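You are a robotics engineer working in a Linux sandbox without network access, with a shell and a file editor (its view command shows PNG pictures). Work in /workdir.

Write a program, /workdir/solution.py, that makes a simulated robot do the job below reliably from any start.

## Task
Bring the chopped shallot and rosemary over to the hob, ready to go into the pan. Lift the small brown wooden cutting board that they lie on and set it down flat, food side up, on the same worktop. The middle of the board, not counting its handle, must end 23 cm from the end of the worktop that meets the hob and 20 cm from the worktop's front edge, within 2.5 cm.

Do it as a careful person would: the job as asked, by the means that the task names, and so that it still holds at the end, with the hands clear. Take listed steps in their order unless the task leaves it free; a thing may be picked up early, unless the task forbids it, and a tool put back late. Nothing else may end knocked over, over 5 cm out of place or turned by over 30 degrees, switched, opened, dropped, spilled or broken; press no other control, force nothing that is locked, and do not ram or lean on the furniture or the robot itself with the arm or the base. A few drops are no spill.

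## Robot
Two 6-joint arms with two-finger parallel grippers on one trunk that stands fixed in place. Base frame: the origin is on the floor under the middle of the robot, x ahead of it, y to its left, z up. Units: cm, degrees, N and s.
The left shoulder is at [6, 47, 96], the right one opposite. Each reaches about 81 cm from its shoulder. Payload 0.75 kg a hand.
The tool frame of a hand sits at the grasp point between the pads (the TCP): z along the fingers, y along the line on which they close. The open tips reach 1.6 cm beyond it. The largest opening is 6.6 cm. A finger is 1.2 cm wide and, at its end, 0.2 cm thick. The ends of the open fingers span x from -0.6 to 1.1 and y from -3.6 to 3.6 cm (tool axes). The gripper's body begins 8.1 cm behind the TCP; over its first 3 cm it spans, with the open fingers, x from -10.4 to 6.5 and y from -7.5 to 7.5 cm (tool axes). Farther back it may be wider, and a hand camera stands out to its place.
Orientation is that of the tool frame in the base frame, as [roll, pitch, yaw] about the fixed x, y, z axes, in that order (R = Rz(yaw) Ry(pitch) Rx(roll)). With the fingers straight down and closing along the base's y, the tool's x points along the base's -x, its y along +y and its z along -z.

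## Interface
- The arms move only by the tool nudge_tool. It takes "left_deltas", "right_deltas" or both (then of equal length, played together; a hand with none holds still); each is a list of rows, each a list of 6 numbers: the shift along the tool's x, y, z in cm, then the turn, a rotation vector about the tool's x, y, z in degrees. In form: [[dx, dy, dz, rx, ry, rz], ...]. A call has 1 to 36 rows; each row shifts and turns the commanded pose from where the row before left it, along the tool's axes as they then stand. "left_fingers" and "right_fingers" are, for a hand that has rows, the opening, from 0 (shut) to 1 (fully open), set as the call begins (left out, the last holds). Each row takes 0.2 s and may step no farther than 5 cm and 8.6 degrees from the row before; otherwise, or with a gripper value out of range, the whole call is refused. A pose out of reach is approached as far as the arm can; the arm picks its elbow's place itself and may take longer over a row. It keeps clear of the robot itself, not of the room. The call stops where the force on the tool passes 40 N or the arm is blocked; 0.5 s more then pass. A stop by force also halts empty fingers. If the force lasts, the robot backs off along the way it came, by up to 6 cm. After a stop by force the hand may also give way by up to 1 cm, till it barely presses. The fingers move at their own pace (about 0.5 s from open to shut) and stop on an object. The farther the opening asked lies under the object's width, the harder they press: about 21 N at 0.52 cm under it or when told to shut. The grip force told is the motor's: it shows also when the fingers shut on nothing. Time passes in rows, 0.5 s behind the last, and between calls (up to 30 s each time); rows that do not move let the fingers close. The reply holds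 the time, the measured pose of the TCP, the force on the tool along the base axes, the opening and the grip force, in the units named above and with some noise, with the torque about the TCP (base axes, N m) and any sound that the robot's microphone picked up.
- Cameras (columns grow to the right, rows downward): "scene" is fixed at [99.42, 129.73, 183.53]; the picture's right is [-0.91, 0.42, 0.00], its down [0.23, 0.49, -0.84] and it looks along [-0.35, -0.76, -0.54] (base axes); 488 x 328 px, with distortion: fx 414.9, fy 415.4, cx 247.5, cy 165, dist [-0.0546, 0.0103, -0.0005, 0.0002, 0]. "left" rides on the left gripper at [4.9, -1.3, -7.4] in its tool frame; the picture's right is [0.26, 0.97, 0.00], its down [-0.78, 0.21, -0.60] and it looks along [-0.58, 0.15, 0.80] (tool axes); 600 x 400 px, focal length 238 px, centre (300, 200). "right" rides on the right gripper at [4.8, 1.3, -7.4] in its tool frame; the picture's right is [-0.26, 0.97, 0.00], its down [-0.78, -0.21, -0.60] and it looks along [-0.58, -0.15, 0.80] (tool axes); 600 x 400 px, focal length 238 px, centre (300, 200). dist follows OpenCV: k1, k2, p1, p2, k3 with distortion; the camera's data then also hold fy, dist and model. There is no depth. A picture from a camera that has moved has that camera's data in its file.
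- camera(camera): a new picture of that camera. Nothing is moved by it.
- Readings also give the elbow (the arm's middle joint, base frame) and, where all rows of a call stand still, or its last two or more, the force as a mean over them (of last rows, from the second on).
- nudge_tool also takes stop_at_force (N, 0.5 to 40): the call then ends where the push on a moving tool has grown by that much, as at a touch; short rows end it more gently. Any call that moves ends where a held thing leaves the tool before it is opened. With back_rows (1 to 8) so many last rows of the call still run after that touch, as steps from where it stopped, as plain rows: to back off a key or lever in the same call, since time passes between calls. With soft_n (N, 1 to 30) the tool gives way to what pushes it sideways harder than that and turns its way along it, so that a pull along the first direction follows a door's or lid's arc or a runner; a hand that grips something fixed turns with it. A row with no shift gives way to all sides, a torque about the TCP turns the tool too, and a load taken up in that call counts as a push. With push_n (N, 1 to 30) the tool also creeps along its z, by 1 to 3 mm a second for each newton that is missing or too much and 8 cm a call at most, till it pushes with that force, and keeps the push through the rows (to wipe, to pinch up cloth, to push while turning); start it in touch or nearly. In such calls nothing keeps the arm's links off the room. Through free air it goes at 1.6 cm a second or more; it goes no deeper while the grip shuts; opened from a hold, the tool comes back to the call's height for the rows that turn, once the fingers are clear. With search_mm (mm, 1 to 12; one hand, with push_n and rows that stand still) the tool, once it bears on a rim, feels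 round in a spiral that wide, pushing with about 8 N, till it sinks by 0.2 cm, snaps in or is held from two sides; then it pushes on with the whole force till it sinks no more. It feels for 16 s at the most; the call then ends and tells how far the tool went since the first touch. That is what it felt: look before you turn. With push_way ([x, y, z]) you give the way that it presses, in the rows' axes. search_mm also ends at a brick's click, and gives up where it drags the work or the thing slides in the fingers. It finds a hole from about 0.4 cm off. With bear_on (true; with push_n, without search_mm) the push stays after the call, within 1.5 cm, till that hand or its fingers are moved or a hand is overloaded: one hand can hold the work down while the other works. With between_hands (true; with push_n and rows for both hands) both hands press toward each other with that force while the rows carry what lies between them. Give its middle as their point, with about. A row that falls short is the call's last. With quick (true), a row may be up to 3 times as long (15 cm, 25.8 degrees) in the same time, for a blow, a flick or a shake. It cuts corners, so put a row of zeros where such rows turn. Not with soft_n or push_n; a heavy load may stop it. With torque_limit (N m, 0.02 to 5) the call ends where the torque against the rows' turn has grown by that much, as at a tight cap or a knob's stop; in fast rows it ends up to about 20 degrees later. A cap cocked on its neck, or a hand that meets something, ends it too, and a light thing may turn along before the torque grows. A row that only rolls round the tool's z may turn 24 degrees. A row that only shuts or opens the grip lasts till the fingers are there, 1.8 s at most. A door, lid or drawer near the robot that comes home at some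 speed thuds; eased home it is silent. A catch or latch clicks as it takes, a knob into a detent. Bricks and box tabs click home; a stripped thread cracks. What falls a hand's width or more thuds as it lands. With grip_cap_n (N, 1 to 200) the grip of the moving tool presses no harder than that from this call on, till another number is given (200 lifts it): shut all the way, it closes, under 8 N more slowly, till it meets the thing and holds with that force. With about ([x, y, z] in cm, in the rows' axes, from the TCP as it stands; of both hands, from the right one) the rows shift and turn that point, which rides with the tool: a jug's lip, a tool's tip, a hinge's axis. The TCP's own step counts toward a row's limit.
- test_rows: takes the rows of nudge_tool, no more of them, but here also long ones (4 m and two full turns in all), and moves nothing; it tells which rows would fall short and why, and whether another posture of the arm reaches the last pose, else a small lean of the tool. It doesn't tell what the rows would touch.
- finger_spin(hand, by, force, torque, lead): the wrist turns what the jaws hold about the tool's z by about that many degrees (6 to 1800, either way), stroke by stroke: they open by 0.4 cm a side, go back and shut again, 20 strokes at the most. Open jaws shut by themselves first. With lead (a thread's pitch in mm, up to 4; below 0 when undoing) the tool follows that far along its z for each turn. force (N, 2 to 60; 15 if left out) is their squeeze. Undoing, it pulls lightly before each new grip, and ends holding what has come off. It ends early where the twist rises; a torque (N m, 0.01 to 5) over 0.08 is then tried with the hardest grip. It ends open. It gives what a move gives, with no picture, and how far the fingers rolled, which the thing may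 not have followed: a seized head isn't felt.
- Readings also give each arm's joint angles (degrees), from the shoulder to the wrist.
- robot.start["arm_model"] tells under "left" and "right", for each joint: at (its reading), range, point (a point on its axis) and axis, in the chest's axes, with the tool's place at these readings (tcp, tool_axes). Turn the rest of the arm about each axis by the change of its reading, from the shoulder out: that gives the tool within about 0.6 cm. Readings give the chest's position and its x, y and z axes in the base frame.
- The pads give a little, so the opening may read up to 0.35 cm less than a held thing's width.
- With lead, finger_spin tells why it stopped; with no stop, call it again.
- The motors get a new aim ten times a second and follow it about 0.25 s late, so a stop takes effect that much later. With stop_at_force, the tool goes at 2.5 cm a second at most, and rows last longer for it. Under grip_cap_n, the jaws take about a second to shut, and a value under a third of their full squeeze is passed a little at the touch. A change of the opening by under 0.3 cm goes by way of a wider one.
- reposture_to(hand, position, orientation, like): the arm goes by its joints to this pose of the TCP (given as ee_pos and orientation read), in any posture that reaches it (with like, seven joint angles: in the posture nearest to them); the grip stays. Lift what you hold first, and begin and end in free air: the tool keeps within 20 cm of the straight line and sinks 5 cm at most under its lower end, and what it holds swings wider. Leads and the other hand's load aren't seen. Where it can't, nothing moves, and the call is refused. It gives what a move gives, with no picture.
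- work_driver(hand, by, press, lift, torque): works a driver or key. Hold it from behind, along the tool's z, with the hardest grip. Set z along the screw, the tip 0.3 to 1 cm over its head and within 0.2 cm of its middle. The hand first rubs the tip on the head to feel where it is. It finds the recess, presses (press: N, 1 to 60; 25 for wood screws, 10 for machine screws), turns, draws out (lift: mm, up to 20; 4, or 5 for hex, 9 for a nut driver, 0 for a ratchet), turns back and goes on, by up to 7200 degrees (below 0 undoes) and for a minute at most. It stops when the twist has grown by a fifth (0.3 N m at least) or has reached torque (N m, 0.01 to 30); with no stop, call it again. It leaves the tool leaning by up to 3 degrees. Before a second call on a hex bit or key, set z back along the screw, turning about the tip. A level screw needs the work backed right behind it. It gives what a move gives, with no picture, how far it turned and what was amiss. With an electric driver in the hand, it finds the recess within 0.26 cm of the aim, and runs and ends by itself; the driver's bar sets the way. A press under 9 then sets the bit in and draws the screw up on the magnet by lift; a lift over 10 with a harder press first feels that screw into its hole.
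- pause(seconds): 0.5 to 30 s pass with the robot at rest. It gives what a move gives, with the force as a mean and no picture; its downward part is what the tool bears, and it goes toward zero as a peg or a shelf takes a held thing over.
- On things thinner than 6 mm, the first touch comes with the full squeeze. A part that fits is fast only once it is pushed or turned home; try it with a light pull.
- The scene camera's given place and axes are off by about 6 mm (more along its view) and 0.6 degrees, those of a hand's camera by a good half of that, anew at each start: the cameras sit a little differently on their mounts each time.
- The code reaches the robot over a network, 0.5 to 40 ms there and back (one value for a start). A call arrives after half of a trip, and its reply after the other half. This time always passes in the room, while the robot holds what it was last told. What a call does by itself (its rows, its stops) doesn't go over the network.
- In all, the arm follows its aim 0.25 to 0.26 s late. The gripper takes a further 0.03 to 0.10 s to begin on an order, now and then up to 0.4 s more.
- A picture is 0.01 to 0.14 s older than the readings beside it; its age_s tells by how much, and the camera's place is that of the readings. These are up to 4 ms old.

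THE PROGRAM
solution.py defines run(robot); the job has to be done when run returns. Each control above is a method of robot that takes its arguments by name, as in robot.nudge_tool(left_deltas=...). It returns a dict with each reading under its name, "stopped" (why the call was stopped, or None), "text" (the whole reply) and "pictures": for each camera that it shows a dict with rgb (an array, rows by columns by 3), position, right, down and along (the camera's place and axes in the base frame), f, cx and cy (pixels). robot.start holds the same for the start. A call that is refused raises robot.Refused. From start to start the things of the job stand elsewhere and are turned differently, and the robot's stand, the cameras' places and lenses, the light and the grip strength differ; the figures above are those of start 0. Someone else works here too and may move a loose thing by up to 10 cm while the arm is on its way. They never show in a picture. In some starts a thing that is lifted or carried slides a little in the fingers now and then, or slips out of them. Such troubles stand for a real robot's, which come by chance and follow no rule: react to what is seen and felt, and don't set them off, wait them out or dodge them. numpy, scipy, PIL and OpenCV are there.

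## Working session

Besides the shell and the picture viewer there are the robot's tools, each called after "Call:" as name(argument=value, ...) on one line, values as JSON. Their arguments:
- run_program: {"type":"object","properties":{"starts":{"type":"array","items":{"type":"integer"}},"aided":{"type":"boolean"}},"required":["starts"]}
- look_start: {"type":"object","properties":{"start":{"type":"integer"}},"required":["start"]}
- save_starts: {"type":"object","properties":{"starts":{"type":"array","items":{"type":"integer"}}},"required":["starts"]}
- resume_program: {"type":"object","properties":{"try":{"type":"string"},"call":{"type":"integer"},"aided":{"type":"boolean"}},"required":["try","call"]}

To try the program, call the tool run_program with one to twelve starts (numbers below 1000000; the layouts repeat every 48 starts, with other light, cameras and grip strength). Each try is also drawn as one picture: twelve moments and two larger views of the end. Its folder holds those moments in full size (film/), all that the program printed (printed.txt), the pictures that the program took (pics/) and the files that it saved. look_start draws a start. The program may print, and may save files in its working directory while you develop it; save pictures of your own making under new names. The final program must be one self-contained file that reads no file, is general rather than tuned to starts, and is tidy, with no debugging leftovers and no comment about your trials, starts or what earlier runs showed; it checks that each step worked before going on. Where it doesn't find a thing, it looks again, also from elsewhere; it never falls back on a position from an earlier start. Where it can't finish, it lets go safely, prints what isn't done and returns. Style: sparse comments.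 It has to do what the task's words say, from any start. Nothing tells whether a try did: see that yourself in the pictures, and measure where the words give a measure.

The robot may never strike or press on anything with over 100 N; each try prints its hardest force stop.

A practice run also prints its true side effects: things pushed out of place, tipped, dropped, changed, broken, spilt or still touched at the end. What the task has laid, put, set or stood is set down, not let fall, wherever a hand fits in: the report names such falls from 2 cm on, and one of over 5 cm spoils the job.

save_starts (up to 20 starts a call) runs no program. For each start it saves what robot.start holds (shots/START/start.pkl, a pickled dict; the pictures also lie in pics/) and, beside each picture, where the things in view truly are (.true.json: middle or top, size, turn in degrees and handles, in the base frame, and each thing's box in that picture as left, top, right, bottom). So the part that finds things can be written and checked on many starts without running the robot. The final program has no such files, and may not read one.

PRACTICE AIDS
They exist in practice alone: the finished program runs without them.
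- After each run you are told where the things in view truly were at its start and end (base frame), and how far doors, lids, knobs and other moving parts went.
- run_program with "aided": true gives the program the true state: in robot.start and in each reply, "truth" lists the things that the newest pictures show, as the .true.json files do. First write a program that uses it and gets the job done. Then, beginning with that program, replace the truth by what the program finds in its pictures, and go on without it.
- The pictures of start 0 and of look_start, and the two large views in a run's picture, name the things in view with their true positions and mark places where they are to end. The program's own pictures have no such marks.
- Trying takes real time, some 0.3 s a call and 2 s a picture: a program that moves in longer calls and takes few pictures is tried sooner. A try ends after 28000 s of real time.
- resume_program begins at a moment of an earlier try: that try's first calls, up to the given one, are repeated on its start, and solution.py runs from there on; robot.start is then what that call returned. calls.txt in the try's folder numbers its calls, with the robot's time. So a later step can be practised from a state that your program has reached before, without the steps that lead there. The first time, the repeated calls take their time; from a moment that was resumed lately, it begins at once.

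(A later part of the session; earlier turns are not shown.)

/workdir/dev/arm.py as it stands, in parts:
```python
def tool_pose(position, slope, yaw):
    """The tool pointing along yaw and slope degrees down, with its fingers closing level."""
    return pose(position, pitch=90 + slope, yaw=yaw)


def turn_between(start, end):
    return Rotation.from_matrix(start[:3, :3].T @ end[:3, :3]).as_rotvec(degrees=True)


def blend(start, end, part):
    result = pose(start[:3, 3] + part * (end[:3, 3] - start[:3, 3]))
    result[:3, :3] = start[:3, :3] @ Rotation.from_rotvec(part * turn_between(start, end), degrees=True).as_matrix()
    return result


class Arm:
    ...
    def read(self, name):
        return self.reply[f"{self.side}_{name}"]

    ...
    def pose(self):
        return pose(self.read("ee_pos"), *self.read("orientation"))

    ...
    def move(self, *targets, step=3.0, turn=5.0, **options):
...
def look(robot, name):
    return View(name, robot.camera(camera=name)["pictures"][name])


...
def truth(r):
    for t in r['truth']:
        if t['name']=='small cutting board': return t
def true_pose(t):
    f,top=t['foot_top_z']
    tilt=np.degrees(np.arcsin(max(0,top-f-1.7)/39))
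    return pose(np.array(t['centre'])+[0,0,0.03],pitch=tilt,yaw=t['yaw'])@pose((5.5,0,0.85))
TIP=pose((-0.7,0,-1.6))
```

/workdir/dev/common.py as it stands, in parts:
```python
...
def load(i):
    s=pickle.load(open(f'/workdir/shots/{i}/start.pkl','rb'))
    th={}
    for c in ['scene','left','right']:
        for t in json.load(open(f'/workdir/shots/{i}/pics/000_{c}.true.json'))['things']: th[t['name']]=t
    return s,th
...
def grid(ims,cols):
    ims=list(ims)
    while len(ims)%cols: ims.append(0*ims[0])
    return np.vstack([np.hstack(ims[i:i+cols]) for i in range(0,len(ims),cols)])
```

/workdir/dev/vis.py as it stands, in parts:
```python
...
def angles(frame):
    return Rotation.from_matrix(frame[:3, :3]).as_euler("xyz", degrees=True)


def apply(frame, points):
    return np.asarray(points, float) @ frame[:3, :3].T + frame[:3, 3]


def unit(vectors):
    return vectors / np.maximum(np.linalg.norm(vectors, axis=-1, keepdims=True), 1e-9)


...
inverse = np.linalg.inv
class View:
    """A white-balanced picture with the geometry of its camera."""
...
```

View /workdir/dev/o.png

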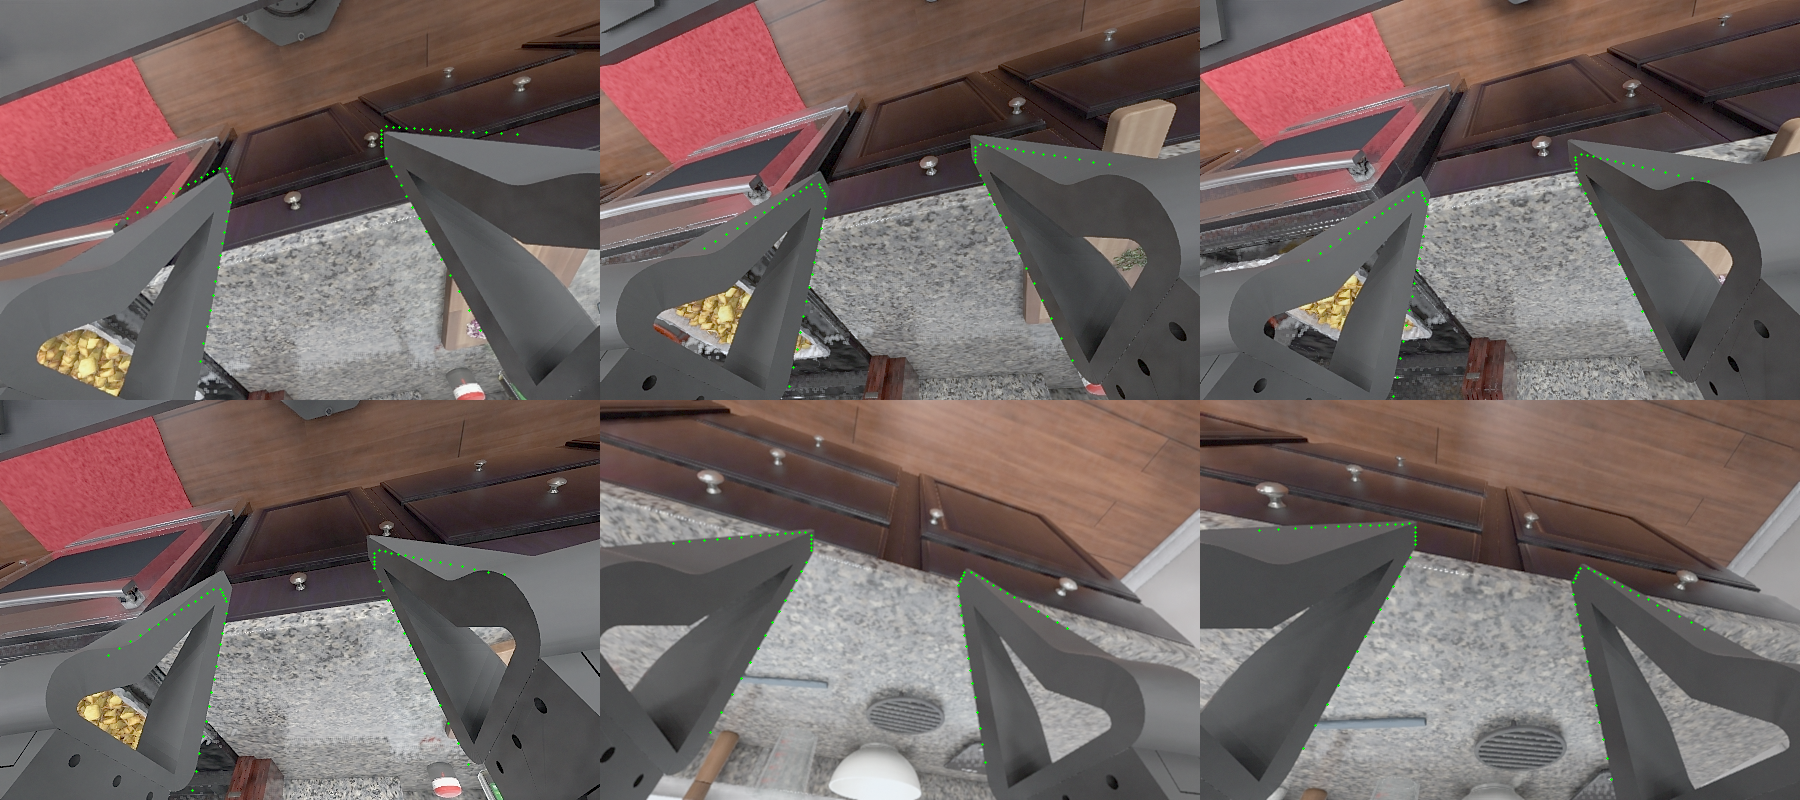

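```bash
cd /workdir/dev && cat > ik.py <<'E'
from common import *
from vis import *
exec(open('arm.py').read())
def fk(m,q):
    T=np.eye(4);ax=[];pt=[]
    for a,p,d in zip(m['axis'],m['point'],q-np.array(m['at'])):
        a=np.array(a);p=np.array(p)+[0,0,96];ax.append(T[:3,:3]@a);pt.append(apply(T,p))
        J=np.eye(4);J[:3,:3]=Rotation.from_rotvec(a*d,degrees=True).as_matrix();J[:3,3]=p-J[:3,:3]@p;T=T@J
    E=pose(np.array(m['tcp'])+[0,0,96]);E[:3,:3]=Rotation.from_matrix(np.array(m['tool_axes']).T).as_matrix()
    return T@E,np.array(ax),np.array(pt)
def ik(m,q,G):
    q=q.copy()
    for _ in range(6):
        T,ax,pt=fk(m,q);e=np.r_[G[:3,3]-T[:3,3],20*Rotation.from_matrix(G[:3,:3]@T[:3,:3].T).as_rotvec()]
        if np.abs(e).max()<0.02:break
        J=np.vstack([np.cross(ax,T[:3,3]-pt).T,20*ax.T]);q+=np.degrees(np.linalg.solve(J.T@J+0.3*np.eye(7),J.T@e))
    return q,np.abs(e).max()
def follow(m,q,targets):
    Q=[];err=0
    for G in targets:
        S=fk(m,q)[0];n=1+int(max(np.linalg.norm(G[:3,3]-S[:3,3])/3,np.linalg.norm(turn_between(S,G))/5))
        for k in range(1,n+1):
            q,e=ik(m,q,blend(S,G,k/n));Q.append(q);err=max(err,e)
    Q=np.array(Q);R=np.array(m['range']);mar=np.minimum(Q-R[:,0],R[:,1]-Q).min(0);mar[2]=999
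    return q,'q%d:%4.0f sing%3.0f jump%3.0f e%.1f'%(mar.argmin()+1,mar.min(),np.abs(Q[:,5]).min(),np.abs(np.diff(Q,axis=0)).max() if len(Q)>1 else 0,err)
def wrist(T,side): return np.linalg.norm(apply(T,(0,0,-20))-[6,47 if side=='left' else -47,96])
if __name__=='__main__':
  for i in range(48):
    s,th=load(i);w=th['stove-side worktop']['top'];c=th['small cutting board']['centre']
    C=np.array([w[0]-21,w[1]-22,91.4]);B=pose((c[0]+5.5,c[1],93.1))
    m=s['arm_model']['right'];q=np.array(m['at']);mount=inverse(fk(m,q)[0])@View('right',s['pictures']['right']).pose
    eye=np.array([min(C[0]-3,28),C[1]+23,91.4+36]);dep=np.degrees(np.arctan2(36,C[0]+3-eye[0]))
    cam=tool_pose(eye,dep-24,0)@pose(yaw=90);hi=cam@inverse(mount);lo=pose(0.6*(C-eye))@hi
    park=tool_pose((30,-47,118),80,0)
    q,r1=follow(m,q,[hi,lo,hi,park])
    grasp=tool_pose((-15.5,0,-1.7),35,0)@TIP;carry=tool_pose((-15.5,0,0.8),13.5,0)@TIP
    opts=[]
    for side in ('left','right'):
        for yaw in range(-30,31,5):
            G=pose(C+[20,23,1.7],yaw=yaw);d=[wrist(blend(B,G,t)@carry,side) for t in np.linspace(0,1,6)]
            opts.append((max(0,max(d)-50)**2+max(0,27-min(d))**2+0.03*yaw**2+(20 if side=='right' else 0),side,yaw,min(d),max(d)))
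    cost,side,yaw,d0,d1=min(opts);G=pose(C+[20,23,1.7],yaw=yaw)
    m=s['arm_model'][side];q=q if side=='right' else np.array(m['at'])
    q,r2=follow(m,q,[B@tool_pose((-21,0,15),55,0),B@tool_pose((-21,0,8),45,0),B@grasp]);qa=q
    q,r3=follow(m,q,[B@carry,G@carry,G@grasp,G@tool_pose((-21,0,8),45,0)])
    print(i,r1,'|',side[0],yaw,'%.0f-%.0f'%(d0,d1),r2,'|',r3,qa.round())
E
time python ik.py
```

```text
0 q6:  17 sing 62 jump  9 e0.0 | l -30 29-58 q6:  34 sing 48 jump  9 e0.0 | q2:  -2 sing 31 jump 14 e3.1 [ 63.   6.   0. 128. -78.  48. 121.]
1 q6:   6 sing 76 jump  6 e0.0 | r -30 20-39 q6:  25 sing 62 jump  9 e0.0 | q7:  23 sing 63 jump  8 e0.0 [ 79.  19.   0. 108. -66.  62. 117.]
2 q6:   4 sing 77 jump 12 e0.0 | l -30 36-52 q6:  31 sing 58 jump  7 e0.0 | q2:  23 sing 41 jump  9 e0.0 [ 75.  14.   0. 116. -69.  58. 119.]
3 q4: -84 sing102 jump 56 e2.0 | l -15 43-51 q6:  26 sing 63 jump  6 e0.0 | q2:  28 sing 55 jump  6 e0.0 [ 78.  25.   0.  98. -64.  63. 112.]
4 q6:   6 sing 68 jump 15 e0.0 | l -30 44-51 q6:  34 sing 54 jump  7 e0.0 | q2:  25 sing 30 jump 12 e0.0 [ 65.  28.   0.  93. -67.  54. 105.]
5 q6:  11 sing 63 jump 13 e0.0 | l -30 30-54 q6:  33 sing 54 jump 10 e0.0 | q2:  19 sing 27 jump 14 e0.0 [ 71.   6.   0. 128. -73.  54. 123.]
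6 q6:  11 sing 63 jump 13 e0.0 | l -30 37-54 q6:  34 sing 34 jump 11 e0.0 | q2:  19 sing 27 jump 14 e0.0 [ 43.  19.   0. 109. -81.  34. 106.]
7 q6:  12 sing 67 jump 11 e0.0 | l -30 35-56 q6:  34 sing 38 jump 10 e0.0 | q2:  12 sing 34 jump 11 e0.0 [ 48.  16.   0. 113. -80.  38. 110.]
8 q6:   6 sing 68 jump 15 e0.0 | l -30 29-51 q6:  25 sing 59 jump  7 e0.0 | q2:  25 sing 30 jump 12 e0.0 [ 79.   4.   0. 130. -69.  59. 125.]
9 q6:   7 sing 78 jump  7 e0.0 | r -25 26-41 q6:  25 sing 66 jump  9 e0.0 | q7:  27 sing 68 jump  6 e0.0 [ 84.  21.   0. 105. -63.  66. 118.]
10 q6:  11 sing 63 jump 12 e0.0 | l -30 35-54 q6:  30 sing 39 jump 10 e0.0 | q2:  19 sing 27 jump 14 e0.0 [ 49.  15.   0. 114. -80.  39. 111.]
11 q6:  12 sing 67 jump 11 e0.0 | l -30 35-56 q6:  34 sing 42 jump  9 e0.0 | q2:  12 sing 34 jump 11 e0.0 [ 54.  15.   0. 114. -78.  42. 112.]
12 q6:   6 sing 68 jump 15 e0.0 | l -30 31-51 q6:  34 sing 42 jump 10 e0.0 | q2:  25 sing 30 jump 12 e0.0 [ 54.   8.   0. 124. -82.  42. 118.]
13 q4: -71 sing 70 jump 40 e1.1 | l -20 40-51 q6:  28 sing 41 jump  8 e0.0 | q2:  27 sing 41 jump  9 e0.0 [ 51.  23.   0. 101. -74.  41. 104.]
14 q4: -71 sing 78 jump 56 e1.9 | l -15 35-51 q6:  34 sing 47 jump  8 e0.0 | q2:  28 sing 50 jump  6 e0.0 [ 60.  14.   0. 116. -76.  47. 115.]
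15 q6:   7 sing 77 jump  8 e0.0 | r -15 26-55 q4:  13 sing 69 jump 41 e1.7 | q2:  19 sing 57 jump 10 e0.0 [ 73.  49.   0.  54. -57.  69.  91.]
16 q6:  11 sing 63 jump 12 e0.0 | l -30 38-54 q6:  28 sing 42 jump  8 e0.0 | q2:  19 sing 27 jump 14 e0.0 [ 52.  20.   0. 107. -76.  42. 108.]
17 q4:-398 sing113 jump243 e16.9 | l 0 34-50 q6:  35 sing 57 jump  7 e0.0 | q2:  30 sing 60 jump  8 e0.0 [ 75.  12.   0. 120. -70.  57. 121.]
18 q6:   6 sing 68 jump 15 e0.0 | l -30 32-51 q6:  34 sing 43 jump  9 e0.0 | q2:  25 sing 30 jump 12 e0.0 [ 56.  10.   0. 122. -80.  43. 117.]
19 q4: -83 sing108 jump 57 e2.0 | l -15 39-51 q6:  28 sing 60 jump  6 e0.0 | q2:  28 sing 55 jump  6 e0.0 [ 77.  19.   0. 108. -66.  60. 116.]
20 q6:   1 sing 73 jump 17 e0.0 | l -25 37-51 q6:  34 sing 51 jump  8 e0.0 | q2:  26 sing 41 jump  9 e0.0 [ 65.  17.   0. 111. -72.  51. 114.]
21 q6:  12 sing 67 jump 11 e0.0 | r 0 31-46 q6:  26 sing 56 jump  8 e0.0 | q7:  30 sing 39 jump 11 e0.0 [ 66.  31.   0.  88. -65.  56. 103.]
22 q6:  11 sing 63 jump 12 e0.0 | l -30 29-54 q6:  33 sing 48 jump  9 e0.0 | q2:  19 sing 27 jump 14 e0.0 [ 63.   6.   0. 128. -78.  48. 121.]
23 q6:   4 sing 77 jump 12 e0.0 | l -30 32-52 q6:  32 sing 71 jump  6 e0.0 | q2:  23 sing 41 jump  9 e0.0 [ 97.   6.   0. 128. -59.  71. 131.]
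24 q6:   7 sing 78 jump  7 e0.0 | r -25 26-47 q6:  25 sing 70 jump  9 e0.0 | q7:  27 sing 68 jump  6 e0.0 [ 85.  31.   0.  88. -60.  70. 112.]
25 q6:  17 sing 62 jump  9 e0.0 | r 0 34-53 q4: -41 sing 83 jump 42 e0.6 | q4:-103 sing 80 jump  9 e0.0 [ 64.  95.   0. -39. -47.  92.  48.]
26 q4: -71 sing 70 jump 42 e1.2 | l -20 30-51 q6:  27 sing 56 jump  7 e0.0 | q2:  27 sing 41 jump  9 e0.0 [ 74.   6.   0. 127. -72.  56. 123.]
27 q6:  12 sing 67 jump 11 e0.0 | l -30 47-56 q6:  29 sing 48 jump  9 e0.0 | q2:  12 sing 34 jump 11 e0.0 [ 56.  34.   0.  82. -65.  48.  95.]
28 q6:  12 sing 67 jump 11 e0.0 | l -30 36-56 q6:  34 sing 47 jump  8 e0.0 | q2:  12 sing 34 jump 11 e0.0 [ 60.  17.   0. 112. -75.  47. 113.]
29 q6:  -4 sing 76 jump 28 e6.5 | l -10 32-50 q6:  34 sing 40 jump 10 e0.0 | q2:  30 sing 43 jump  7 e0.0 [ 51.  11.   0. 120. -82.  40. 115.]
30 q6:   0 sing 73 jump 17 e0.0 | l -25 37-51 q6:  29 sing 43 jump  8 e0.0 | q2:  26 sing 41 jump  9 e0.0 [ 54.  19.   0. 109. -76.  43. 109.]
31 q6:  11 sing 63 jump 12 e0.0 | r 0 38-54 q4:   9 sing 62 jump 28 e1.7 | q2:  21 sing 39 jump 10 e0.0 [ 65.  49.   0.  55. -57.  62.  87.]
32 q4: -83 sing103 jump 29 e1.8 | l -15 37-51 q6:  29 sing 59 jump  7 e0.0 | q2:  28 sing 55 jump  6 e0.0 [ 75.  16.   0. 113. -68.  59. 118.]
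33 q6:  12 sing 67 jump 11 e0.0 | l -30 39-56 q6:  28 sing 34 jump 10 e0.0 | q2:  12 sing 34 jump 11 e0.0 [ 42.  23.   0. 102. -77.  34. 101.]
34 q4: -83 sing103 jump 27 e2.6 | l -15 39-51 q6:  31 sing 46 jump  8 e0.0 | q2:  28 sing 48 jump  6 e0.0 [ 58.  21.   0. 105. -73.  46. 108.]
35 q6:   4 sing 77 jump 12 e0.0 | l -30 39-52 q6:  34 sing 60 jump  8 e0.0 | q2:  23 sing 41 jump  9 e0.0 [ 76.  20.   0. 107. -66.  60. 116.]
36 q4: -71 sing 70 jump 42 e1.4 | l -20 37-51 q6:  33 sing 42 jump  8 e0.0 | q2:  27 sing 41 jump  9 e0.0 [ 53.  18.   0. 110. -77.  42. 110.]
37 q6:   1 sing 73 jump 17 e0.0 | l -25 38-51 q6:  34 sing 41 jump  8 e0.0 | q2:  26 sing 41 jump  9 e0.0 [ 51.  20.   0. 106. -76.  41. 107.]
38 q6: -10 sing 78 jump 27 e2.0 | l -15 39-51 q6:  29 sing 57 jump  7 e0.0 | q2:  28 sing 55 jump  6 e0.0 [ 72.  20.   0. 107. -68.  57. 114.]
39 q4: -83 sing102 jump 56 e1.9 | l -15 38-51 q6:  23 sing 70 jump  6 e0.0 | q2:  28 sing 55 jump  6 e0.0 [ 92.  16.   0. 113. -60.  70. 124.]
40 q6:   6 sing 68 jump 15 e0.0 | l -30 40-51 q6:  34 sing 50 jump  7 e0.0 | q2:  25 sing 30 jump 12 e0.0 [ 62.  22.   0. 103. -71.  50. 109.]
41 q6:   0 sing 73 jump 17 e0.0 | l -25 37-51 q6:  34 sing 45 jump  8 e0.0 | q2:  26 sing 41 jump  9 e0.0 [ 56.  18.   0. 109. -75.  45. 110.]
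42 q7:-1854 sing125 jump1470 e73.9 | l 0 17-40 q4:  26 sing 38 jump 16 e0.0 | q4:  19 sing 42 jump  7 e0.0 [ 48. -14.   0. 152. -91.  38. 125.]
43 q6:   6 sing 68 jump 15 e0.0 | l -30 33-51 q6:  33 sing 35 jump 11 e0.0 | q2:  25 sing 30 jump 12 e0.0 [ 44.  13.   0. 118. -85.  35. 113.]
44 q4: -76 sing103 jump 32 e1.3 | l -20 27-51 q6:  34 sing 39 jump 12 e0.0 | q7:  27 sing 41 jump  9 e0.0 [ 50.   4.   0. 131. -87.  39. 120.]
45 q4: -76 sing103 jump 30 e2.5 | l -20 32-51 q6:  28 sing 28 jump 14 e0.0 | q7:  26 sing 31 jump  9 e0.0 [ 35.  13.   0. 118. -90.  28. 112.]
46 q6:   0 sing 73 jump 17 e0.0 | l -25 39-51 q6:  34 sing 45 jump  8 e0.0 | q2:  26 sing 41 jump  9 e0.0 [ 57.  21.   0. 105. -74.  45. 108.]
47 q6:  11 sing 63 jump 12 e0.0 | l -30 41-54 q6:  34 sing 36 jump  9 e0.0 | q2:  19 sing 27 jump 14 e0.0 [ 44.  25.   0.  99. -74.  36. 100.]
real	0m4.730s
user	0m4.591s
sys	0m0.312s
```

```bash
cd /workdir/dev && cat > ik2.py <<'E'
from ik import *
seen=set()
def look_at(eye,target,mount):
    ray=unit(target-eye);down=unit(np.cross(ray,[0,1,0]));cam=pose(eye);cam[:3,:3]=np.column_stack([np.cross(down,ray),down,ray])
    return cam@pose(roll=-24)@inverse(mount)
for i in range(48):
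    s,th=load(i);w=th['stove-side worktop']['top'];c=th['small cutting board']['centre']
    C=np.array([w[0]-21,w[1]-22,91.4]);B=pose((c[0]+5.5,c[1],93.1))
    if tuple(C) in seen: continue
    seen.add(tuple(C))
    m=s['arm_model']['right'];q=np.array(m['at']);mount=inverse(fk(m,q)[0])@View('right',s['pictures']['right']).pose
    S=np.array([6,-47,91.4]);d=C+[-6,23,0]-S;eye=S+unit(d)*np.clip(np.linalg.norm(d),16,28)+[0,0,33]
    hi=look_at(eye,C+[3,20,0],mount);lo=pose(0.6*(C-eye))@hi
    park=tool_pose((30,-47,118),80,0)
    q1,r1=follow(m,q,[hi]);q,r2=follow(m,q1,[lo,hi,park])
    print(i,C,eye.round(),angles(hi).round(),lo[:3,3].round(),r1,r2,q1.round(),round(wrist(hi,'right')))
E
time python ik2.py
```

```text
0 [ 45.  -45.   91.4] [ 28. -30. 124.] [ 178.   19. -163.] [ 45. -38.  99.] q6:  27 sing 93 jump  7 e0.0 q6:  23 sing 55 jump  6 e0.0 [ 34. -11.   0.  79.  -4.  93.  15.] 50
1 [ 25.  -70.   91.4] [ 22. -47. 124.] [-176.   -3. -166.] [ 28. -62.  97.] q6:  11 sing114 jump  4 e0.0 q6:  12 sing 71 jump  5 e0.0 [  3. -23.   0.  92.  -5. 114. -13.] 46
2 [ 30.  -45.   91.4] [ 22. -24. 124.] [-178.    5. -165.] [ 33. -37.  98.] q6:  17 sing 99 jump  4 e0.0 q6:  17 sing 68 jump  8 e0.0 [ 49.  -6.   0.  75.  -5. 109.  32.] 51
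3 [ 30.  -35.   91.4] [ 19. -22. 124.] [ 173.   13. -163.] [ 32. -28.  98.] q6:  30 sing 96 jump  4 e0.0 q6:  23 sing 58 jump  7 e0.0 [ 56. -12.   0.  81.  -2.  96.  37.] 50
4 [ 40.  -40.   91.4] [ 25. -27. 124.] [ 175.   18. -162.] [ 41. -33.  99.] q6:  30 sing 94 jump  5 e0.0 q6:  23 sing 56 jump  7 e0.0 [ 42. -12.   0.  80.  -3.  94.  23.] 50
5 [ 45.  -40.   91.4] [ 27. -28. 124.] [ 175.   22. -161.] [ 45. -34. 100.] q6:  22 sing 89 jump  7 e0.0 q6:  23 sing 52 jump  7 e0.0 [ 38. -13.   0.  81.  -3.  89.  18.] 50
7 [ 40.  -45.   91.4] [ 27. -28. 124.] [ 179.   14. -164.] [ 41. -38.  99.] q6:  28 sing 98 jump  7 e0.0 q6:  23 sing 59 jump  7 e0.0 [38. -9.  0. 77. -4. 98. 20.] 51
9 [ 25.  -60.   91.4] [ 19. -37. 124.] [-175.    1. -166.] [ 28. -52.  98.] q6:  13 sing111 jump  7 e0.0 q6:  13 sing 71 jump  8 e0.0 [ 32. -25.   0.  92.  -6. 113.  16.] 46
13 [ 40.  -35.   91.4] [ 23. -25. 124.] [ 172.   21. -161.] [ 40. -29.  99.] q6:  29 sing 89 jump  6 e0.0 q6:  23 sing 52 jump  6 e0.0 [ 46. -14.   0.  82.  -2.  89.  25.] 49
15 [ 30.  -55.   91.4] [ 24. -32. 124.] [-175.    1. -166.] [ 33. -47.  97.] q6:  15 sing106 jump  7 e0.0 q6:  15 sing 70 jump  9 e0.0 [ 35. -12.   0.  82.  -6. 111.  20.] 50
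17 [ 30.  -25.   91.4] [ 16. -21. 124.] [ 163.   20. -160.] [ 31. -20.  99.] q6:  26 sing 85 jump  6 e0.0 q6:  23 sing 47 jump  6 e0.0 [ 60. -17.   0.  86.   1.  85.  37.] 48
20 [ 35.  -40.   91.4] [ 23. -25. 124.] [ 176.   13. -163.] [ 37. -33.  98.] q6:  21 sing 98 jump  7 e0.0 q6:  23 sing 59 jump  7 e0.0 [ 47. -10.   0.  79.  -3.  98.  29.] 50
29 [ 35.  -30.   91.4] [ 20. -23. 124.] [ 168.   20. -161.] [ 36. -24.  99.] q6:  29 sing 87 jump  5 e0.0 q6:  23 sing 50 jump  6 e0.0 [ 53. -15.   0.  84.  -1.  87.  31.] 49
42 [ 30.  -15.   91.4] [ 15. -20. 124.] [ 154.   25. -158.] [ 30. -13. 100.] q6:  20 sing 74 jump 10 e0.0 q6:  23 sing 38 jump  7 e0.0 [ 62. -21.   0.  91.   5.  74.  34.] 46
real	0m0.759s
user	0m0.907s
sys	0m0.056s
```

```bash
cd /workdir/dev && cat > e10.py <<'E'
def look_at(eye,target,mount):
    ray=unit(target-eye);down=unit(np.cross(ray,[0,1,0]));cam=pose(eye);cam[:3,:3]=np.column_stack([np.cross(down,ray),down,ray])
    return cam@pose(roll=-24)@inverse(mount)
def run(robot):
    L=Arm(robot,'left');A=Arm(robot,'right')
    G=true_pose(truth(robot.start))
    w=[t for t in robot.start['truth'] if 'worktop' in t['name']][0]['top'];C=np.array([w[0]-21,w[1]-22,91.4])
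    mount=inverse(A.pose)@View('right',robot.start['pictures']['right']).pose
    K=L
    if C[1]<-50: K=A
    else: L.move(G@tool_pose((-21,0,15),55,0))
    S=np.array([6,-47,91.4])
    for Cg in (np.array([C[0],G[1,3]-52,91.4]),C):
        d=Cg+[-6,23,0]-S;eye=S+unit(d)*np.clip(np.linalg.norm(d),16,28)+[0,0,33]
        hi=look_at(eye,Cg+[3,20,0],mount)
        A.move(hi);look(robot,'right')
    A.move(pose(0.55*(C-eye))@hi);look(robot,'right')
    A.move(hi,tool_pose((30,-47,118),80,0))
    for x,z,s in ((-21,15,55),(-21,8,45),(-19.5,5.5,40),(-18.5,3.5,36)):
        G=true_pose(truth(K.reply if z<15 else A.reply))
        K.move(G@tool_pose((x,0,z),s,0));look(robot,K.side)
        print(truth(K.reply)['centre'],truth(K.reply)['yaw'],end=' ')
    look(robot,'scene')
E
cd .. && cat dev/vis.py dev/arm.py dev/e10.py > solution.py
```

```text
(no output)
```

Call:
run_program(starts=[0,1,6,9,13,16,17,18,23,34,42,45], aided=true)

```text
start 0: the program ran to its end; ended at 17 s after 17 calls; force stops 0; side effects: none; picture: runs/015_start0/film.png
truly, at the start (base frame, cm): small cutting board middle [47.3, 19.8, 92.2], turned 0.0 degrees; stove-side worktop top [66.0, -23.0, 91.4], turned -90.0 degrees
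truly, at the end (base frame, cm): small cutting board middle [47.3, 19.8, 92.2], turned 0.0 degrees; stove-side worktop top [66.0, -23.0, 91.4], turned -90.0 degrees; roast potato piece middle [50.5, -55.5, 93.4], turned -84.0 degrees; roast potato piece middle [49.4, -58.1, 93.5], turned -90.0 degrees; roast potato piece middle [52.2, -55.9, 93.6], turned -33.0 degrees; roast potato piece middle [51.7, -57.6, 93.4], turned -89.0 degrees; roast potato piece middle [51.0, -60.2, 93.2], turned -90.0 degrees; roast potato piece middle [53.6, -56.4, 93.2], turned -89.0 degrees; roast potato piece middle [54.7, -54.3, 93.6], turned -90.0 degrees; roast potato piece middle [50.0, -63.8, 93.5], turned -90.0 degrees; roast potato piece middle [53.5, -59.0, 93.6], turned -90.0 degrees; roast potato piece middle [53.1, -60.6, 93.5], turned -64.0 degrees; roast potato piece middle [56.2, -55.5, 94.2], turned -81.0 degrees; roast potato piece middle [55.8, -56.4, 93.2], turned -90.0 degrees; roast potato piece middle [52.8, -62.3, 93.1], turned -90.0 degrees; roast potato piece middle [56.4, -60.0, 95.2], turned -87.0 degrees
[47.3, 19.8, 92.2] 0.0 [47.3, 19.8, 92.2] 0.0 [47.3, 19.8, 92.2] 0.0 [47.3, 19.8, 92.2] 0.0

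start 1: the program ran to its end; ended at 14 s after 16 calls; force stops 0; side effects: none; picture: runs/015_start1/film.png
truly, at the start (base frame, cm): small cutting board middle [40.9, -8.4, 92.2], turned 0.0 degrees; stove-side worktop top [46.0, -48.0, 91.4], turned -90.0 degrees; trivet middle [61.0, 57.0, 92.3], turned -90.0 degrees; roast potato piece middle [34.7, -79.3, 93.6], turned -90.0 degrees; roast potato piece middle [37.4, -79.7, 93.3], turned -91.0 degrees; roast potato piece middle [30.5, -80.5, 93.4], turned -84.0 degrees; roast potato piece middle [36.2, -80.4, 94.2], turned -81.0 degrees; roast potato piece middle [32.2, -80.9, 93.6], turned -33.0 degrees; roast potato piece middle [33.6, -81.4, 93.2], turned -89.0 degrees; roast potato piece middle [42.8, -79.6, 93.2], turned -90.0 degrees; roast potato piece middle [40.3, -81.0, 93.5], turned -89.0 degrees; roast potato piece middle [42.2, -80.9, 93.9], turned -140.0 degrees; roast potato piece middle [31.7, -82.6, 93.4], turned -89.0 degrees; roast potato piece middle [29.4, -83.1, 93.5], turned -90.0 degrees; nylon spatula middle [59.2, 23.2, 91.9], turned -76.0 degrees; roast potato piece middle [37.4, -82.8, 93.4], turned -90.0 degrees
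truly, at the end (base frame, cm): small cutting board middle [40.9, -8.4, 92.2], turned 0.0 degrees; stove-side worktop top [46.0, -48.0, 91.4], turned -90.0 degrees; trivet middle [61.0, 57.0, 92.3], turned -90.0 degrees; nylon spatula middle [59.2, 23.2, 91.9], turned -76.0 degrees
truly, parts that move: cutlery drawer slides from 0 (shut) to 420 (open) mm: 0 at the start, 0 to 0 on the way, 0 at the end
[40.9, -8.4, 92.2] 0.0 [40.9, -8.4, 92.2] 0.0 [40.9, -8.4, 92.2] 0.0 [40.9, -8.4, 92.2] 0.0

start 6: the program ran to its end; ended at 16 s after 17 calls; force stops 0; side effects: none; picture: runs/015_start6/film.png
truly, at the start (base frame, cm): small cutting board middle [62.0, 20.5, 92.2], turned 0.0 degrees; stove-side worktop top [66.0, -18.0, 91.4], turned -90.0 degrees
truly, at the end (base frame, cm): small cutting board middle [62.0, 20.5, 92.2], turned 0.0 degrees; stove-side worktop top [66.0, -18.0, 91.4], turned -90.0 degrees; roast potato piece middle [49.4, -53.1, 93.5], turned -90.0 degrees; roast potato piece middle [50.5, -50.5, 93.4], turned -84.0 degrees; roast potato piece middle [52.2, -50.9, 93.6], turned -33.0 degrees; roast potato piece middle [51.7, -52.6, 93.4], turned -89.0 degrees; roast potato piece middle [51.0, -55.2, 93.2], turned -90.0 degrees; roast potato piece middle [50.0, -58.8, 93.5], turned -90.0 degrees; roast potato piece middle [53.1, -55.6, 93.5], turned -64.0 degrees; roast potato piece middle [53.6, -51.4, 93.2], turned -89.0 degrees; roast potato piece middle [53.5, -54.0, 93.6], turned -90.0 degrees; roast potato piece middle [54.7, -49.3, 93.6], turned -90.0 degrees; roast potato piece middle [50.6, -60.9, 93.2], turned -90.0 degrees; roast potato piece middle [52.8, -57.3, 93.1], turned -90.0 degrees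; roast potato piece middle [52.4, -59.5, 93.5], turned -90.0 degrees; roast potato piece middle [52.2, -61.2, 94.0], turned -48.0 degrees
truly, parts that move: baking top drawer slides from 0 (shut) to 420 (open) mm: 0 at the start, 0 to 0 on the way, 0 at the end
[62.0, 20.5, 92.2] 0.0 [62.0, 20.5, 92.2] 0.0 [62.0, 20.5, 92.2] 0.0 [62.0, 20.5, 92.2] 0.0

start 9: the program ran to its end; ended at 14 s after 16 calls; force stops 0; side effects: none; picture: runs/015_start9/film.png
truly, at the start (base frame, cm): small cutting board middle [37.2, -6.5, 92.2], turned 0.0 degrees; stove-side worktop top [46.0, -38.0, 91.4], turned -90.0 degrees; nylon spatula middle [59.2, 33.1, 91.9], turned -76.0 degrees; trivet middle [61.0, 67.0, 92.3], turned -90.0 degrees; cutlery drawer middle [47.3, -34.2, 77.5], slid to 0.0 (shut 0.0, open 42.0)
truly, at the end (base frame, cm): small cutting board middle [37.2, -6.5, 92.2], turned 0.0 degrees; stove-side worktop top [46.0, -38.0, 91.4], turned -90.0 degrees; nylon spatula middle [59.2, 33.1, 91.9], turned -76.0 degrees; cutlery drawer middle [47.3, -34.2, 77.5], slid to 0.0 (shut 0.0, open 42.0); trivet middle [61.0, 67.0, 92.3], turned -90.0 degrees
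truly, parts that move: cutlery drawer slides from 0 (shut) to 420 (open) mm: 0 at the start, 0 to 0 on the way, 0 at the end
[37.2, -6.5, 92.2] 0.0 [37.2, -6.5, 92.2] 0.0 [37.2, -6.5, 92.2] 0.0 [37.2, -6.5, 92.2] 0.0

start 13: the program ran to its end; ended at 17 s after 17 calls; force stops 0; side effects: none; picture: runs/015_start13/film.png
truly, at the start (base frame, cm): small cutting board middle [59.9, 14.6, 92.2], turned 0.0 degrees; stove-side worktop top [61.0, -13.0, 91.4], turned -90.0 degrees; roast potato piece middle [47.2, -45.9, 93.6], turned -33.0 degrees; roast potato piece middle [49.7, -44.3, 93.6], turned -90.0 degrees; roast potato piece middle [48.6, -46.4, 93.2], turned -89.0 degrees; roast potato piece middle [51.2, -45.4, 94.2], turned -81.0 degrees; roast potato piece middle [50.8, -46.4, 93.2], turned -90.0 degrees
truly, at the end (base frame, cm): small cutting board middle [59.9, 14.6, 92.2], turned 0.0 degrees; stove-side worktop top [61.0, -13.0, 91.4], turned -90.0 degrees; roast potato piece middle [44.4, -48.1, 93.5], turned -90.0 degrees; roast potato piece middle [45.5, -45.5, 93.4], turned -84.0 degrees; roast potato piece middle [45.0, -53.8, 93.5], turned -90.0 degrees; roast potato piece middle [47.2, -45.9, 93.6], turned -33.0 degrees; roast potato piece middle [46.0, -50.2, 93.2], turned -90.0 degrees; roast potato piece middle [46.7, -47.6, 93.4], turned -89.0 degrees; roast potato piece middle [48.1, -50.6, 93.5], turned -64.0 degrees; roast potato piece middle [45.7, -55.9, 93.2], turned -90.0 degrees; roast potato piece middle [48.5, -49.0, 93.6], turned -90.0 degrees; roast potato piece middle [47.2, -56.1, 94.0], turned -48.0 degrees; roast potato piece middle [48.6, -46.4, 93.2], turned -89.0 degrees; roast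 potato piece middle [47.8, -52.3, 93.1], turned -90.0 degrees; roast potato piece middle [47.4, -54.5, 93.5], turned -90.0 degrees; roast potato piece middle [49.7, -44.3, 93.6], turned -90.0 degrees
truly, parts that move: cutlery drawer slides from 0 (shut) to 420 (open) mm: 0 at the start, 0 to 0 on the way, 0 at the end
[59.9, 14.6, 92.2] 0.0 [59.9, 14.6, 92.2] 0.0 [59.9, 14.6, 92.2] 0.0 [59.9, 14.6, 92.2] 0.0

start 16: the program ran to its end; ended at 16 s after 17 calls; force stops 0; side effects: none; picture: runs/015_start16/film.png
truly, at the start (base frame, cm): small cutting board middle [57.6, 15.5, 92.2], turned 0.0 degrees; stove-side worktop top [66.0, -18.0, 91.4], turned -90.0 degrees
truly, at the end (base frame, cm): small cutting board middle [57.6, 15.5, 92.2], turned 0.0 degrees; stove-side worktop top [66.0, -18.0, 91.4], turned -90.0 degrees; roast potato piece middle [49.4, -53.1, 93.5], turned -90.0 degrees; roast potato piece middle [50.5, -50.5, 93.4], turned -84.0 degrees; roast potato piece middle [52.2, -50.9, 93.6], turned -33.0 degrees; roast potato piece middle [51.7, -52.6, 93.4], turned -89.0 degrees; roast potato piece middle [51.0, -55.2, 93.2], turned -90.0 degrees; roast potato piece middle [50.0, -58.8, 93.5], turned -90.0 degrees; roast potato piece middle [53.1, -55.6, 93.5], turned -64.0 degrees; roast potato piece middle [53.6, -51.4, 93.2], turned -89.0 degrees; roast potato piece middle [53.5, -54.0, 93.6], turned -90.0 degrees; roast potato piece middle [54.7, -49.3, 93.6], turned -90.0 degrees; roast potato piece middle [50.6, -60.9, 93.2], turned -90.0 degrees; roast potato piece middle [52.8, -57.3, 93.1], turned -90.0 degrees; roast potato piece middle [52.4, -59.5, 93.5], turned -90.0 degrees; roast potato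 piece middle [52.2, -61.2, 94.0], turned -48.0 degrees
[57.6, 15.5, 92.2] 0.0 [57.6, 15.5, 92.2] 0.0 [57.6, 15.5, 92.2] 0.0 [57.6, 15.5, 92.2] 0.0

start 17: the program ran to its end; ended at 15 s after 17 calls; force stops 0; side effects: none; picture: runs/015_start17/film.png
truly, at the start (base frame, cm): small cutting board middle [42.4, 13.9, 92.2], turned 0.0 degrees; stove-side worktop top [51.0, -3.0, 91.4], turned -90.0 degrees; roast potato piece middle [35.5, -35.5, 93.4], turned -84.0 degrees; roast potato piece middle [37.2, -35.9, 93.6], turned -33.0 degrees; roast potato piece middle [38.6, -36.4, 93.2], turned -89.0 degrees; roast potato piece middle [34.4, -38.1, 93.5], turned -90.0 degrees; roast potato piece middle [36.7, -37.6, 93.4], turned -89.0 degrees; roast potato piece middle [38.5, -39.0, 93.6], turned -90.0 degrees; roast potato piece middle [47.8, -34.6, 93.2], turned -90.0 degrees; roast potato piece middle [36.0, -40.2, 93.2], turned -90.0 degrees; roast potato piece middle [47.2, -35.9, 93.9], turned -140.0 degrees; roast potato piece middle [38.1, -40.6, 93.5], turned -64.0 degrees; roast potato piece middle [49.7, -35.8, 93.3], turned -88.0 degrees; cutlery drawer middle [52.3, 0.8, 77.5], slid to 0.0 (shut 0.0, open 42.0); roast potato piece middle [37.8, -42.3, 93.1], turned -90.0 degrees; roast potato piece middle [50.9, -36.8, 93.7], turned -94.0 degrees
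truly, at the end (base frame, cm): small cutting board middle [42.4, 13.9, 92.2], turned 0.0 degrees; stove-side worktop top [51.0, -3.0, 91.4], turned -90.0 degrees; roast potato piece middle [37.2, -46.2, 94.0], turned -48.0 degrees; roast potato piece middle [35.0, -43.8, 93.5], turned -90.0 degrees; roast potato piece middle [38.5, -50.0, 94.0], turned -97.0 degrees; roast potato piece middle [35.7, -45.9, 93.2], turned -90.0 degrees; roast potato piece middle [35.6, -50.8, 93.3], turned -90.0 degrees; roast potato piece middle [37.4, -44.5, 93.5], turned -90.0 degrees; roast potato piece middle [37.3, -47.8, 93.2], turned -90.0 degrees; roast potato piece middle [37.3, -50.1, 93.3], turned -90.0 degrees; roast potato piece middle [38.7, -46.1, 93.4], turned -91.0 degrees; roast potato piece middle [38.1, -40.6, 93.5], turned -64.0 degrees; roast potato piece middle [37.8, -42.3, 93.1], turned -90.0 degrees; roast potato piece middle [36.0, -40.2, 93.2], turned -90.0 degrees; roast potato piece middle [39.6, -49.1, 93.1], turned -85.0 degrees; roast potato piece middle [34.4, -38.1, 93.5], turned -90.0 degrees
truly, parts that move: cutlery drawer slides from 0 (shut) to 420 (open) mm: 0 at the start, 0 to 0 on the way, 0 at the end
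[42.4, 13.9, 92.2] 0.0 [42.4, 13.9, 92.2] 0.0 [42.4, 13.9, 92.2] 0.0 [42.4, 13.9, 92.2] 0.0

start 18: the program ran to its end; ended at 17 s after 17 calls; force stops 0; side effects: none; picture: runs/015_start18/film.png
truly, at the start (base frame, cm): small cutting board middle [52.1, 19.5, 92.2], turned 0.0 degrees; stove-side worktop top [61.0, -18.0, 91.4], turned -90.0 degrees
truly, at the end (base frame, cm): small cutting board middle [52.1, 19.5, 92.2], turned 0.0 degrees; stove-side worktop top [61.0, -18.0, 91.4], turned -90.0 degrees; roast potato piece middle [44.4, -53.1, 93.5], turned -90.0 degrees; roast potato piece middle [45.5, -50.5, 93.4], turned -84.0 degrees; roast potato piece middle [47.2, -50.9, 93.6], turned -33.0 degrees; roast potato piece middle [46.7, -52.6, 93.4], turned -89.0 degrees; roast potato piece middle [46.0, -55.2, 93.2], turned -90.0 degrees; roast potato piece middle [45.0, -58.8, 93.5], turned -90.0 degrees; roast potato piece middle [48.6, -51.4, 93.2], turned -89.0 degrees; roast potato piece middle [48.1, -55.6, 93.5], turned -64.0 degrees; roast potato piece middle [48.5, -54.0, 93.6], turned -90.0 degrees; roast potato piece middle [49.7, -49.3, 93.6], turned -90.0 degrees; roast potato piece middle [51.2, -50.5, 94.2], turned -81.0 degrees; roast potato piece middle [47.8, -57.3, 93.1], turned -90.0 degrees; roast potato piece middle [45.6, -60.9, 93.2], turned -90.0 degrees; roast potato piece middle [51.4, -55.0, 95.2], turned -87.0 degrees
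[52.1, 19.5, 92.2] 0.0 [52.1, 19.5, 92.2] 0.0 [52.1, 19.5, 92.2] 0.0 [52.1, 19.5, 92.2] 0.0

start 23: the program ran to its end; ended at 14 s after 17 calls; force stops 0; side effects: none; picture: runs/015_start23/film.png
truly, at the start (base frame, cm): small cutting board middle [29.7, 16.5, 92.2], turned 0.0 degrees; stove-side worktop top [51.0, -23.0, 91.4], turned -90.0 degrees; cutlery drawer middle [52.3, -19.1, 77.5], slid to 0.0 (shut 0.0, open 42.0); roast potato piece middle [39.7, -54.3, 93.6], turned -90.0 degrees; roast potato piece middle [35.5, -55.5, 93.4], turned -84.0 degrees; roast potato piece middle [37.2, -55.9, 93.6], turned -33.0 degrees; roast potato piece middle [38.6, -56.4, 93.2], turned -89.0 degrees
truly, at the end (base frame, cm): small cutting board middle [29.7, 16.5, 92.2], turned 0.0 degrees; stove-side worktop top [51.0, -23.0, 91.4], turned -90.0 degrees; roast potato piece middle [35.5, -55.5, 93.4], turned -84.0 degrees; roast potato piece middle [37.2, -55.9, 93.6], turned -33.0 degrees; roast potato piece middle [34.4, -58.1, 93.5], turned -90.0 degrees; roast potato piece middle [39.7, -54.3, 93.6], turned -90.0 degrees; roast potato piece middle [36.7, -57.6, 93.4], turned -89.0 degrees; roast potato piece middle [41.2, -55.4, 94.2], turned -81.0 degrees; roast potato piece middle [38.6, -56.4, 93.2], turned -89.0 degrees; roast potato piece middle [38.5, -59.0, 93.6], turned -90.0 degrees; roast potato piece middle [42.4, -54.7, 93.3], turned -91.0 degrees; roast potato piece middle [36.0, -60.2, 93.2], turned -90.0 degrees; roast potato piece middle [40.8, -56.4, 93.2], turned -90.0 degrees; roast potato piece middle [41.4, -60.0, 95.2], turned -87.0 degrees; roast potato piece middle [38.1, -60.6, 93.5], turned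 -64.0 degrees; roast potato piece middle [42.4, -57.8, 93.4], turned -90.0 degrees
truly, parts that move: cutlery drawer slides from 0 (shut) to 420 (open) mm: 0 at the start, 0 to 0 on the way, 0 at the end
[29.7, 16.5, 92.2] 0.0 [29.7, 16.5, 92.2] 0.0 [29.7, 16.5, 92.2] 0.0 [29.7, 16.5, 92.2] 0.0

start 34: the program ran to its end; ended at 14 s after 17 calls; force stops 0; side effects: none; picture: runs/015_start34/film.png
truly, at the start (base frame, cm): small cutting board middle [55.1, 12.6, 92.2], turned 0.0 degrees; stove-side worktop top [51.0, -13.0, 91.4], turned -90.0 degrees; roast potato piece middle [35.5, -45.5, 93.4], turned -84.0 degrees; roast potato piece middle [39.7, -44.3, 93.6], turned -90.0 degrees; cutlery drawer middle [52.3, -9.1, 77.5], slid to 0.0 (shut 0.0, open 42.0); roast potato piece middle [37.2, -45.9, 93.6], turned -33.0 degrees; roast potato piece middle [42.4, -44.7, 93.3], turned -91.0 degrees; roast potato piece middle [41.2, -45.4, 94.2], turned -81.0 degrees; roast potato piece middle [38.6, -46.4, 93.2], turned -89.0 degrees; roast potato piece middle [34.4, -48.1, 93.5], turned -90.0 degrees; roast potato piece middle [36.7, -47.6, 93.4], turned -89.0 degrees; roast potato piece middle [47.8, -44.6, 93.2], turned -90.0 degrees; roast potato piece middle [45.3, -46.0, 93.5], turned -89.0 degrees; roast potato piece middle [38.5, -49.0, 93.6], turned -90.0 degrees; roast potato piece middle [42.4, -47.8, 93.4], turned -90.0 degrees; roast potato piece middle [47.2, -45.9, 93.9], turned -140.0 degrees
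truly, at the end (base frame, cm): small cutting board middle [55.1, 12.6, 92.2], turned 0.0 degrees; stove-side worktop top [51.0, -13.0, 91.4], turned -90.0 degrees; roast potato piece middle [34.4, -48.1, 93.5], turned -90.0 degrees; roast potato piece middle [35.5, -45.5, 93.4], turned -84.0 degrees; roast potato piece middle [37.2, -45.9, 93.6], turned -33.0 degrees; roast potato piece middle [36.7, -47.6, 93.4], turned -89.0 degrees; roast potato piece middle [36.0, -50.2, 93.2], turned -90.0 degrees; roast potato piece middle [41.4, -50.0, 95.2], turned -87.0 degrees; roast potato piece middle [38.1, -50.6, 93.5], turned -64.0 degrees; roast potato piece middle [35.0, -53.8, 93.5], turned -90.0 degrees; roast potato piece middle [38.5, -49.0, 93.6], turned -90.0 degrees; roast potato piece middle [38.6, -46.4, 93.2], turned -89.0 degrees; roast potato piece middle [41.2, -45.4, 94.2], turned -81.0 degrees; roast potato piece middle [39.7, -44.3, 93.6], turned -90.0 degrees; roast potato piece middle [37.8, -52.3, 93.1], turned -90.0 degrees; roast potato piece middle [37.2, -56.1, 94.0], turned -48.0 degrees
truly, parts that move: cutlery drawer slides from 0 (shut) to 420 (open) mm: 0 at the start, 0 to 0 on the way, 0 at the end
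[55.1, 12.6, 92.2] 0.0 [55.1, 12.6, 92.2] 0.0 [55.1, 12.6, 92.2] 0.0 [55.1, 12.6, 92.2] 0.0

start 42: the program ran to its end; ended at 15 s after 17 calls; force stops 0; side effects: none; picture: runs/015_start42/film.png
truly, at the start (base frame, cm): small cutting board middle [45.7, 33.0, 92.2], turned 0.0 degrees; stove-side worktop top [51.0, 7.0, 91.4], turned -90.0 degrees; roast potato piece middle [35.5, -25.5, 93.4], turned -84.0 degrees; roast potato piece middle [39.7, -24.3, 93.6], turned -90.0 degrees; roast potato piece middle [37.2, -25.9, 93.6], turned -33.0 degrees; roast potato piece middle [41.2, -25.4, 94.2], turned -81.0 degrees; roast potato piece middle [42.4, -24.7, 93.3], turned -91.0 degrees; roast potato piece middle [34.4, -28.1, 93.5], turned -90.0 degrees; roast potato piece middle [36.7, -27.6, 93.4], turned -89.0 degrees; roast potato piece middle [38.5, -29.0, 93.6], turned -90.0 degrees; roast potato piece middle [36.0, -30.2, 93.2], turned -90.0 degrees; roast potato piece middle [42.4, -27.8, 93.4], turned -90.0 degrees; roast potato piece middle [45.3, -26.0, 93.5], turned -89.0 degrees; roast potato piece middle [47.8, -24.6, 93.2], turned -90.0 degrees; roast potato piece middle [47.2, -25.9, 93.9], turned -140.0 degrees; roast potato piece middle [38.1, -30.6, 93.5], turned -64.0 degrees
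truly, at the end (base frame, cm): small cutting board middle [45.7, 33.0, 92.2], turned 0.0 degrees; stove-side worktop top [51.0, 7.0, 91.4], turned -90.0 degrees; roast potato piece middle [35.7, -40.8, 93.3], turned -90.0 degrees; roast potato piece middle [38.5, -40.0, 94.0], turned -97.0 degrees; roast potato piece middle [37.3, -40.1, 93.3], turned -89.0 degrees; roast potato piece middle [39.8, -41.0, 93.4], turned -90.0 degrees; roast potato piece middle [37.2, -36.1, 94.0], turned -48.0 degrees; roast potato piece middle [37.3, -37.8, 93.2], turned -90.0 degrees; roast potato piece middle [35.7, -35.9, 93.2], turned -90.0 degrees; roast potato piece middle [41.5, -42.5, 93.2], turned -89.0 degrees; roast potato piece middle [39.7, -39.1, 93.1], turned -85.0 degrees; roast potato piece middle [42.5, -41.3, 93.4], turned -108.0 degrees; roast potato piece middle [35.0, -33.8, 93.5], turned -90.0 degrees; roast potato piece middle [41.6, -39.5, 93.2], turned -90.0 degrees; roast potato piece middle [38.8, -36.1, 93.4], turned -91.0 degrees; roast potato piece middle [37.4, -34.5, 93.5], turned -90.0 degrees
[45.7, 33.0, 92.2] 0.0 [45.7, 33.0, 92.2] 0.0 [45.7, 33.0, 92.2] 0.0 [45.7, 33.0, 92.2] 0.0

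start 45: the program ran to its end; ended at 16 s after 17 calls; force stops 0; side effects: none; picture: runs/015_start45/film.png
truly, at the start (base frame, cm): small cutting board middle [62.0, 26.8, 92.2], turned 0.0 degrees; stove-side worktop top [61.0, -13.0, 91.4], turned -90.0 degrees; roast potato piece middle [49.7, -44.3, 93.6], turned -90.0 degrees
truly, at the end (base frame, cm): small cutting board middle [62.0, 26.8, 92.2], turned 0.0 degrees; stove-side worktop top [61.0, -13.0, 91.4], turned -90.0 degrees; roast potato piece middle [44.4, -48.1, 93.5], turned -90.0 degrees; roast potato piece middle [45.5, -45.5, 93.4], turned -84.0 degrees; roast potato piece middle [45.0, -53.8, 93.5], turned -90.0 degrees; roast potato piece middle [46.0, -50.2, 93.2], turned -90.0 degrees; roast potato piece middle [47.2, -45.9, 93.6], turned -33.0 degrees; roast potato piece middle [46.7, -47.6, 93.4], turned -89.0 degrees; roast potato piece middle [48.1, -50.6, 93.5], turned -64.0 degrees; roast potato piece middle [45.7, -55.9, 93.2], turned -90.0 degrees; roast potato piece middle [48.5, -49.0, 93.6], turned -90.0 degrees; roast potato piece middle [47.2, -56.2, 94.0], turned -48.0 degrees; roast potato piece middle [47.4, -54.5, 93.5], turned -90.0 degrees; roast potato piece middle [47.8, -52.3, 93.1], turned -90.0 degrees; roast potato piece middle [48.6, -46.4, 93.2], turned -89.0 degrees; roast potato piece middle [51.4, -50.0, 95.2], turned -87.0 degrees
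truly, parts that move: baking top drawer slides from 0 (shut) to 420 (open) mm: 0 at the start, 0 to 0 on the way, 0 at the end
[62.0, 26.8, 92.2] 0.0 [62.0, 26.8, 92.2] 0.0 [62.0, 26.8, 92.2] 0.0 [62.0, 26.8, 92.2] 0.0
```

```bash
cd /workdir/dev && ls ../runs/015_start0/pics | tr '\n' ' ' && python - <<'E'
from common import *
import glob
ims=[]
for i in (0,1,13,17,34,42):
    f=sorted(glob.glob(f'../runs/015_start{i}/pics/*_right.png'))[1:4]
    ims+=[cv2.resize(cv2.imread(x),(480,320),interpolation=cv2.INTER_AREA) for x in f[1:]]
cv2.imwrite('o.png',grid(ims,4))
E
```

```text
000_left.json 000_left.png 000_right.json 000_right.png 000_scene.json 000_scene.png 004_right.json 004_right.png 006_right.json 006_right.png 008_right.json 008_right.png 012_left.json 012_left.png 014_left.json 014_left.png 016_left.json 016_left.png 018_left.json 018_left.png 019_scene.json 019_scene.png 
```

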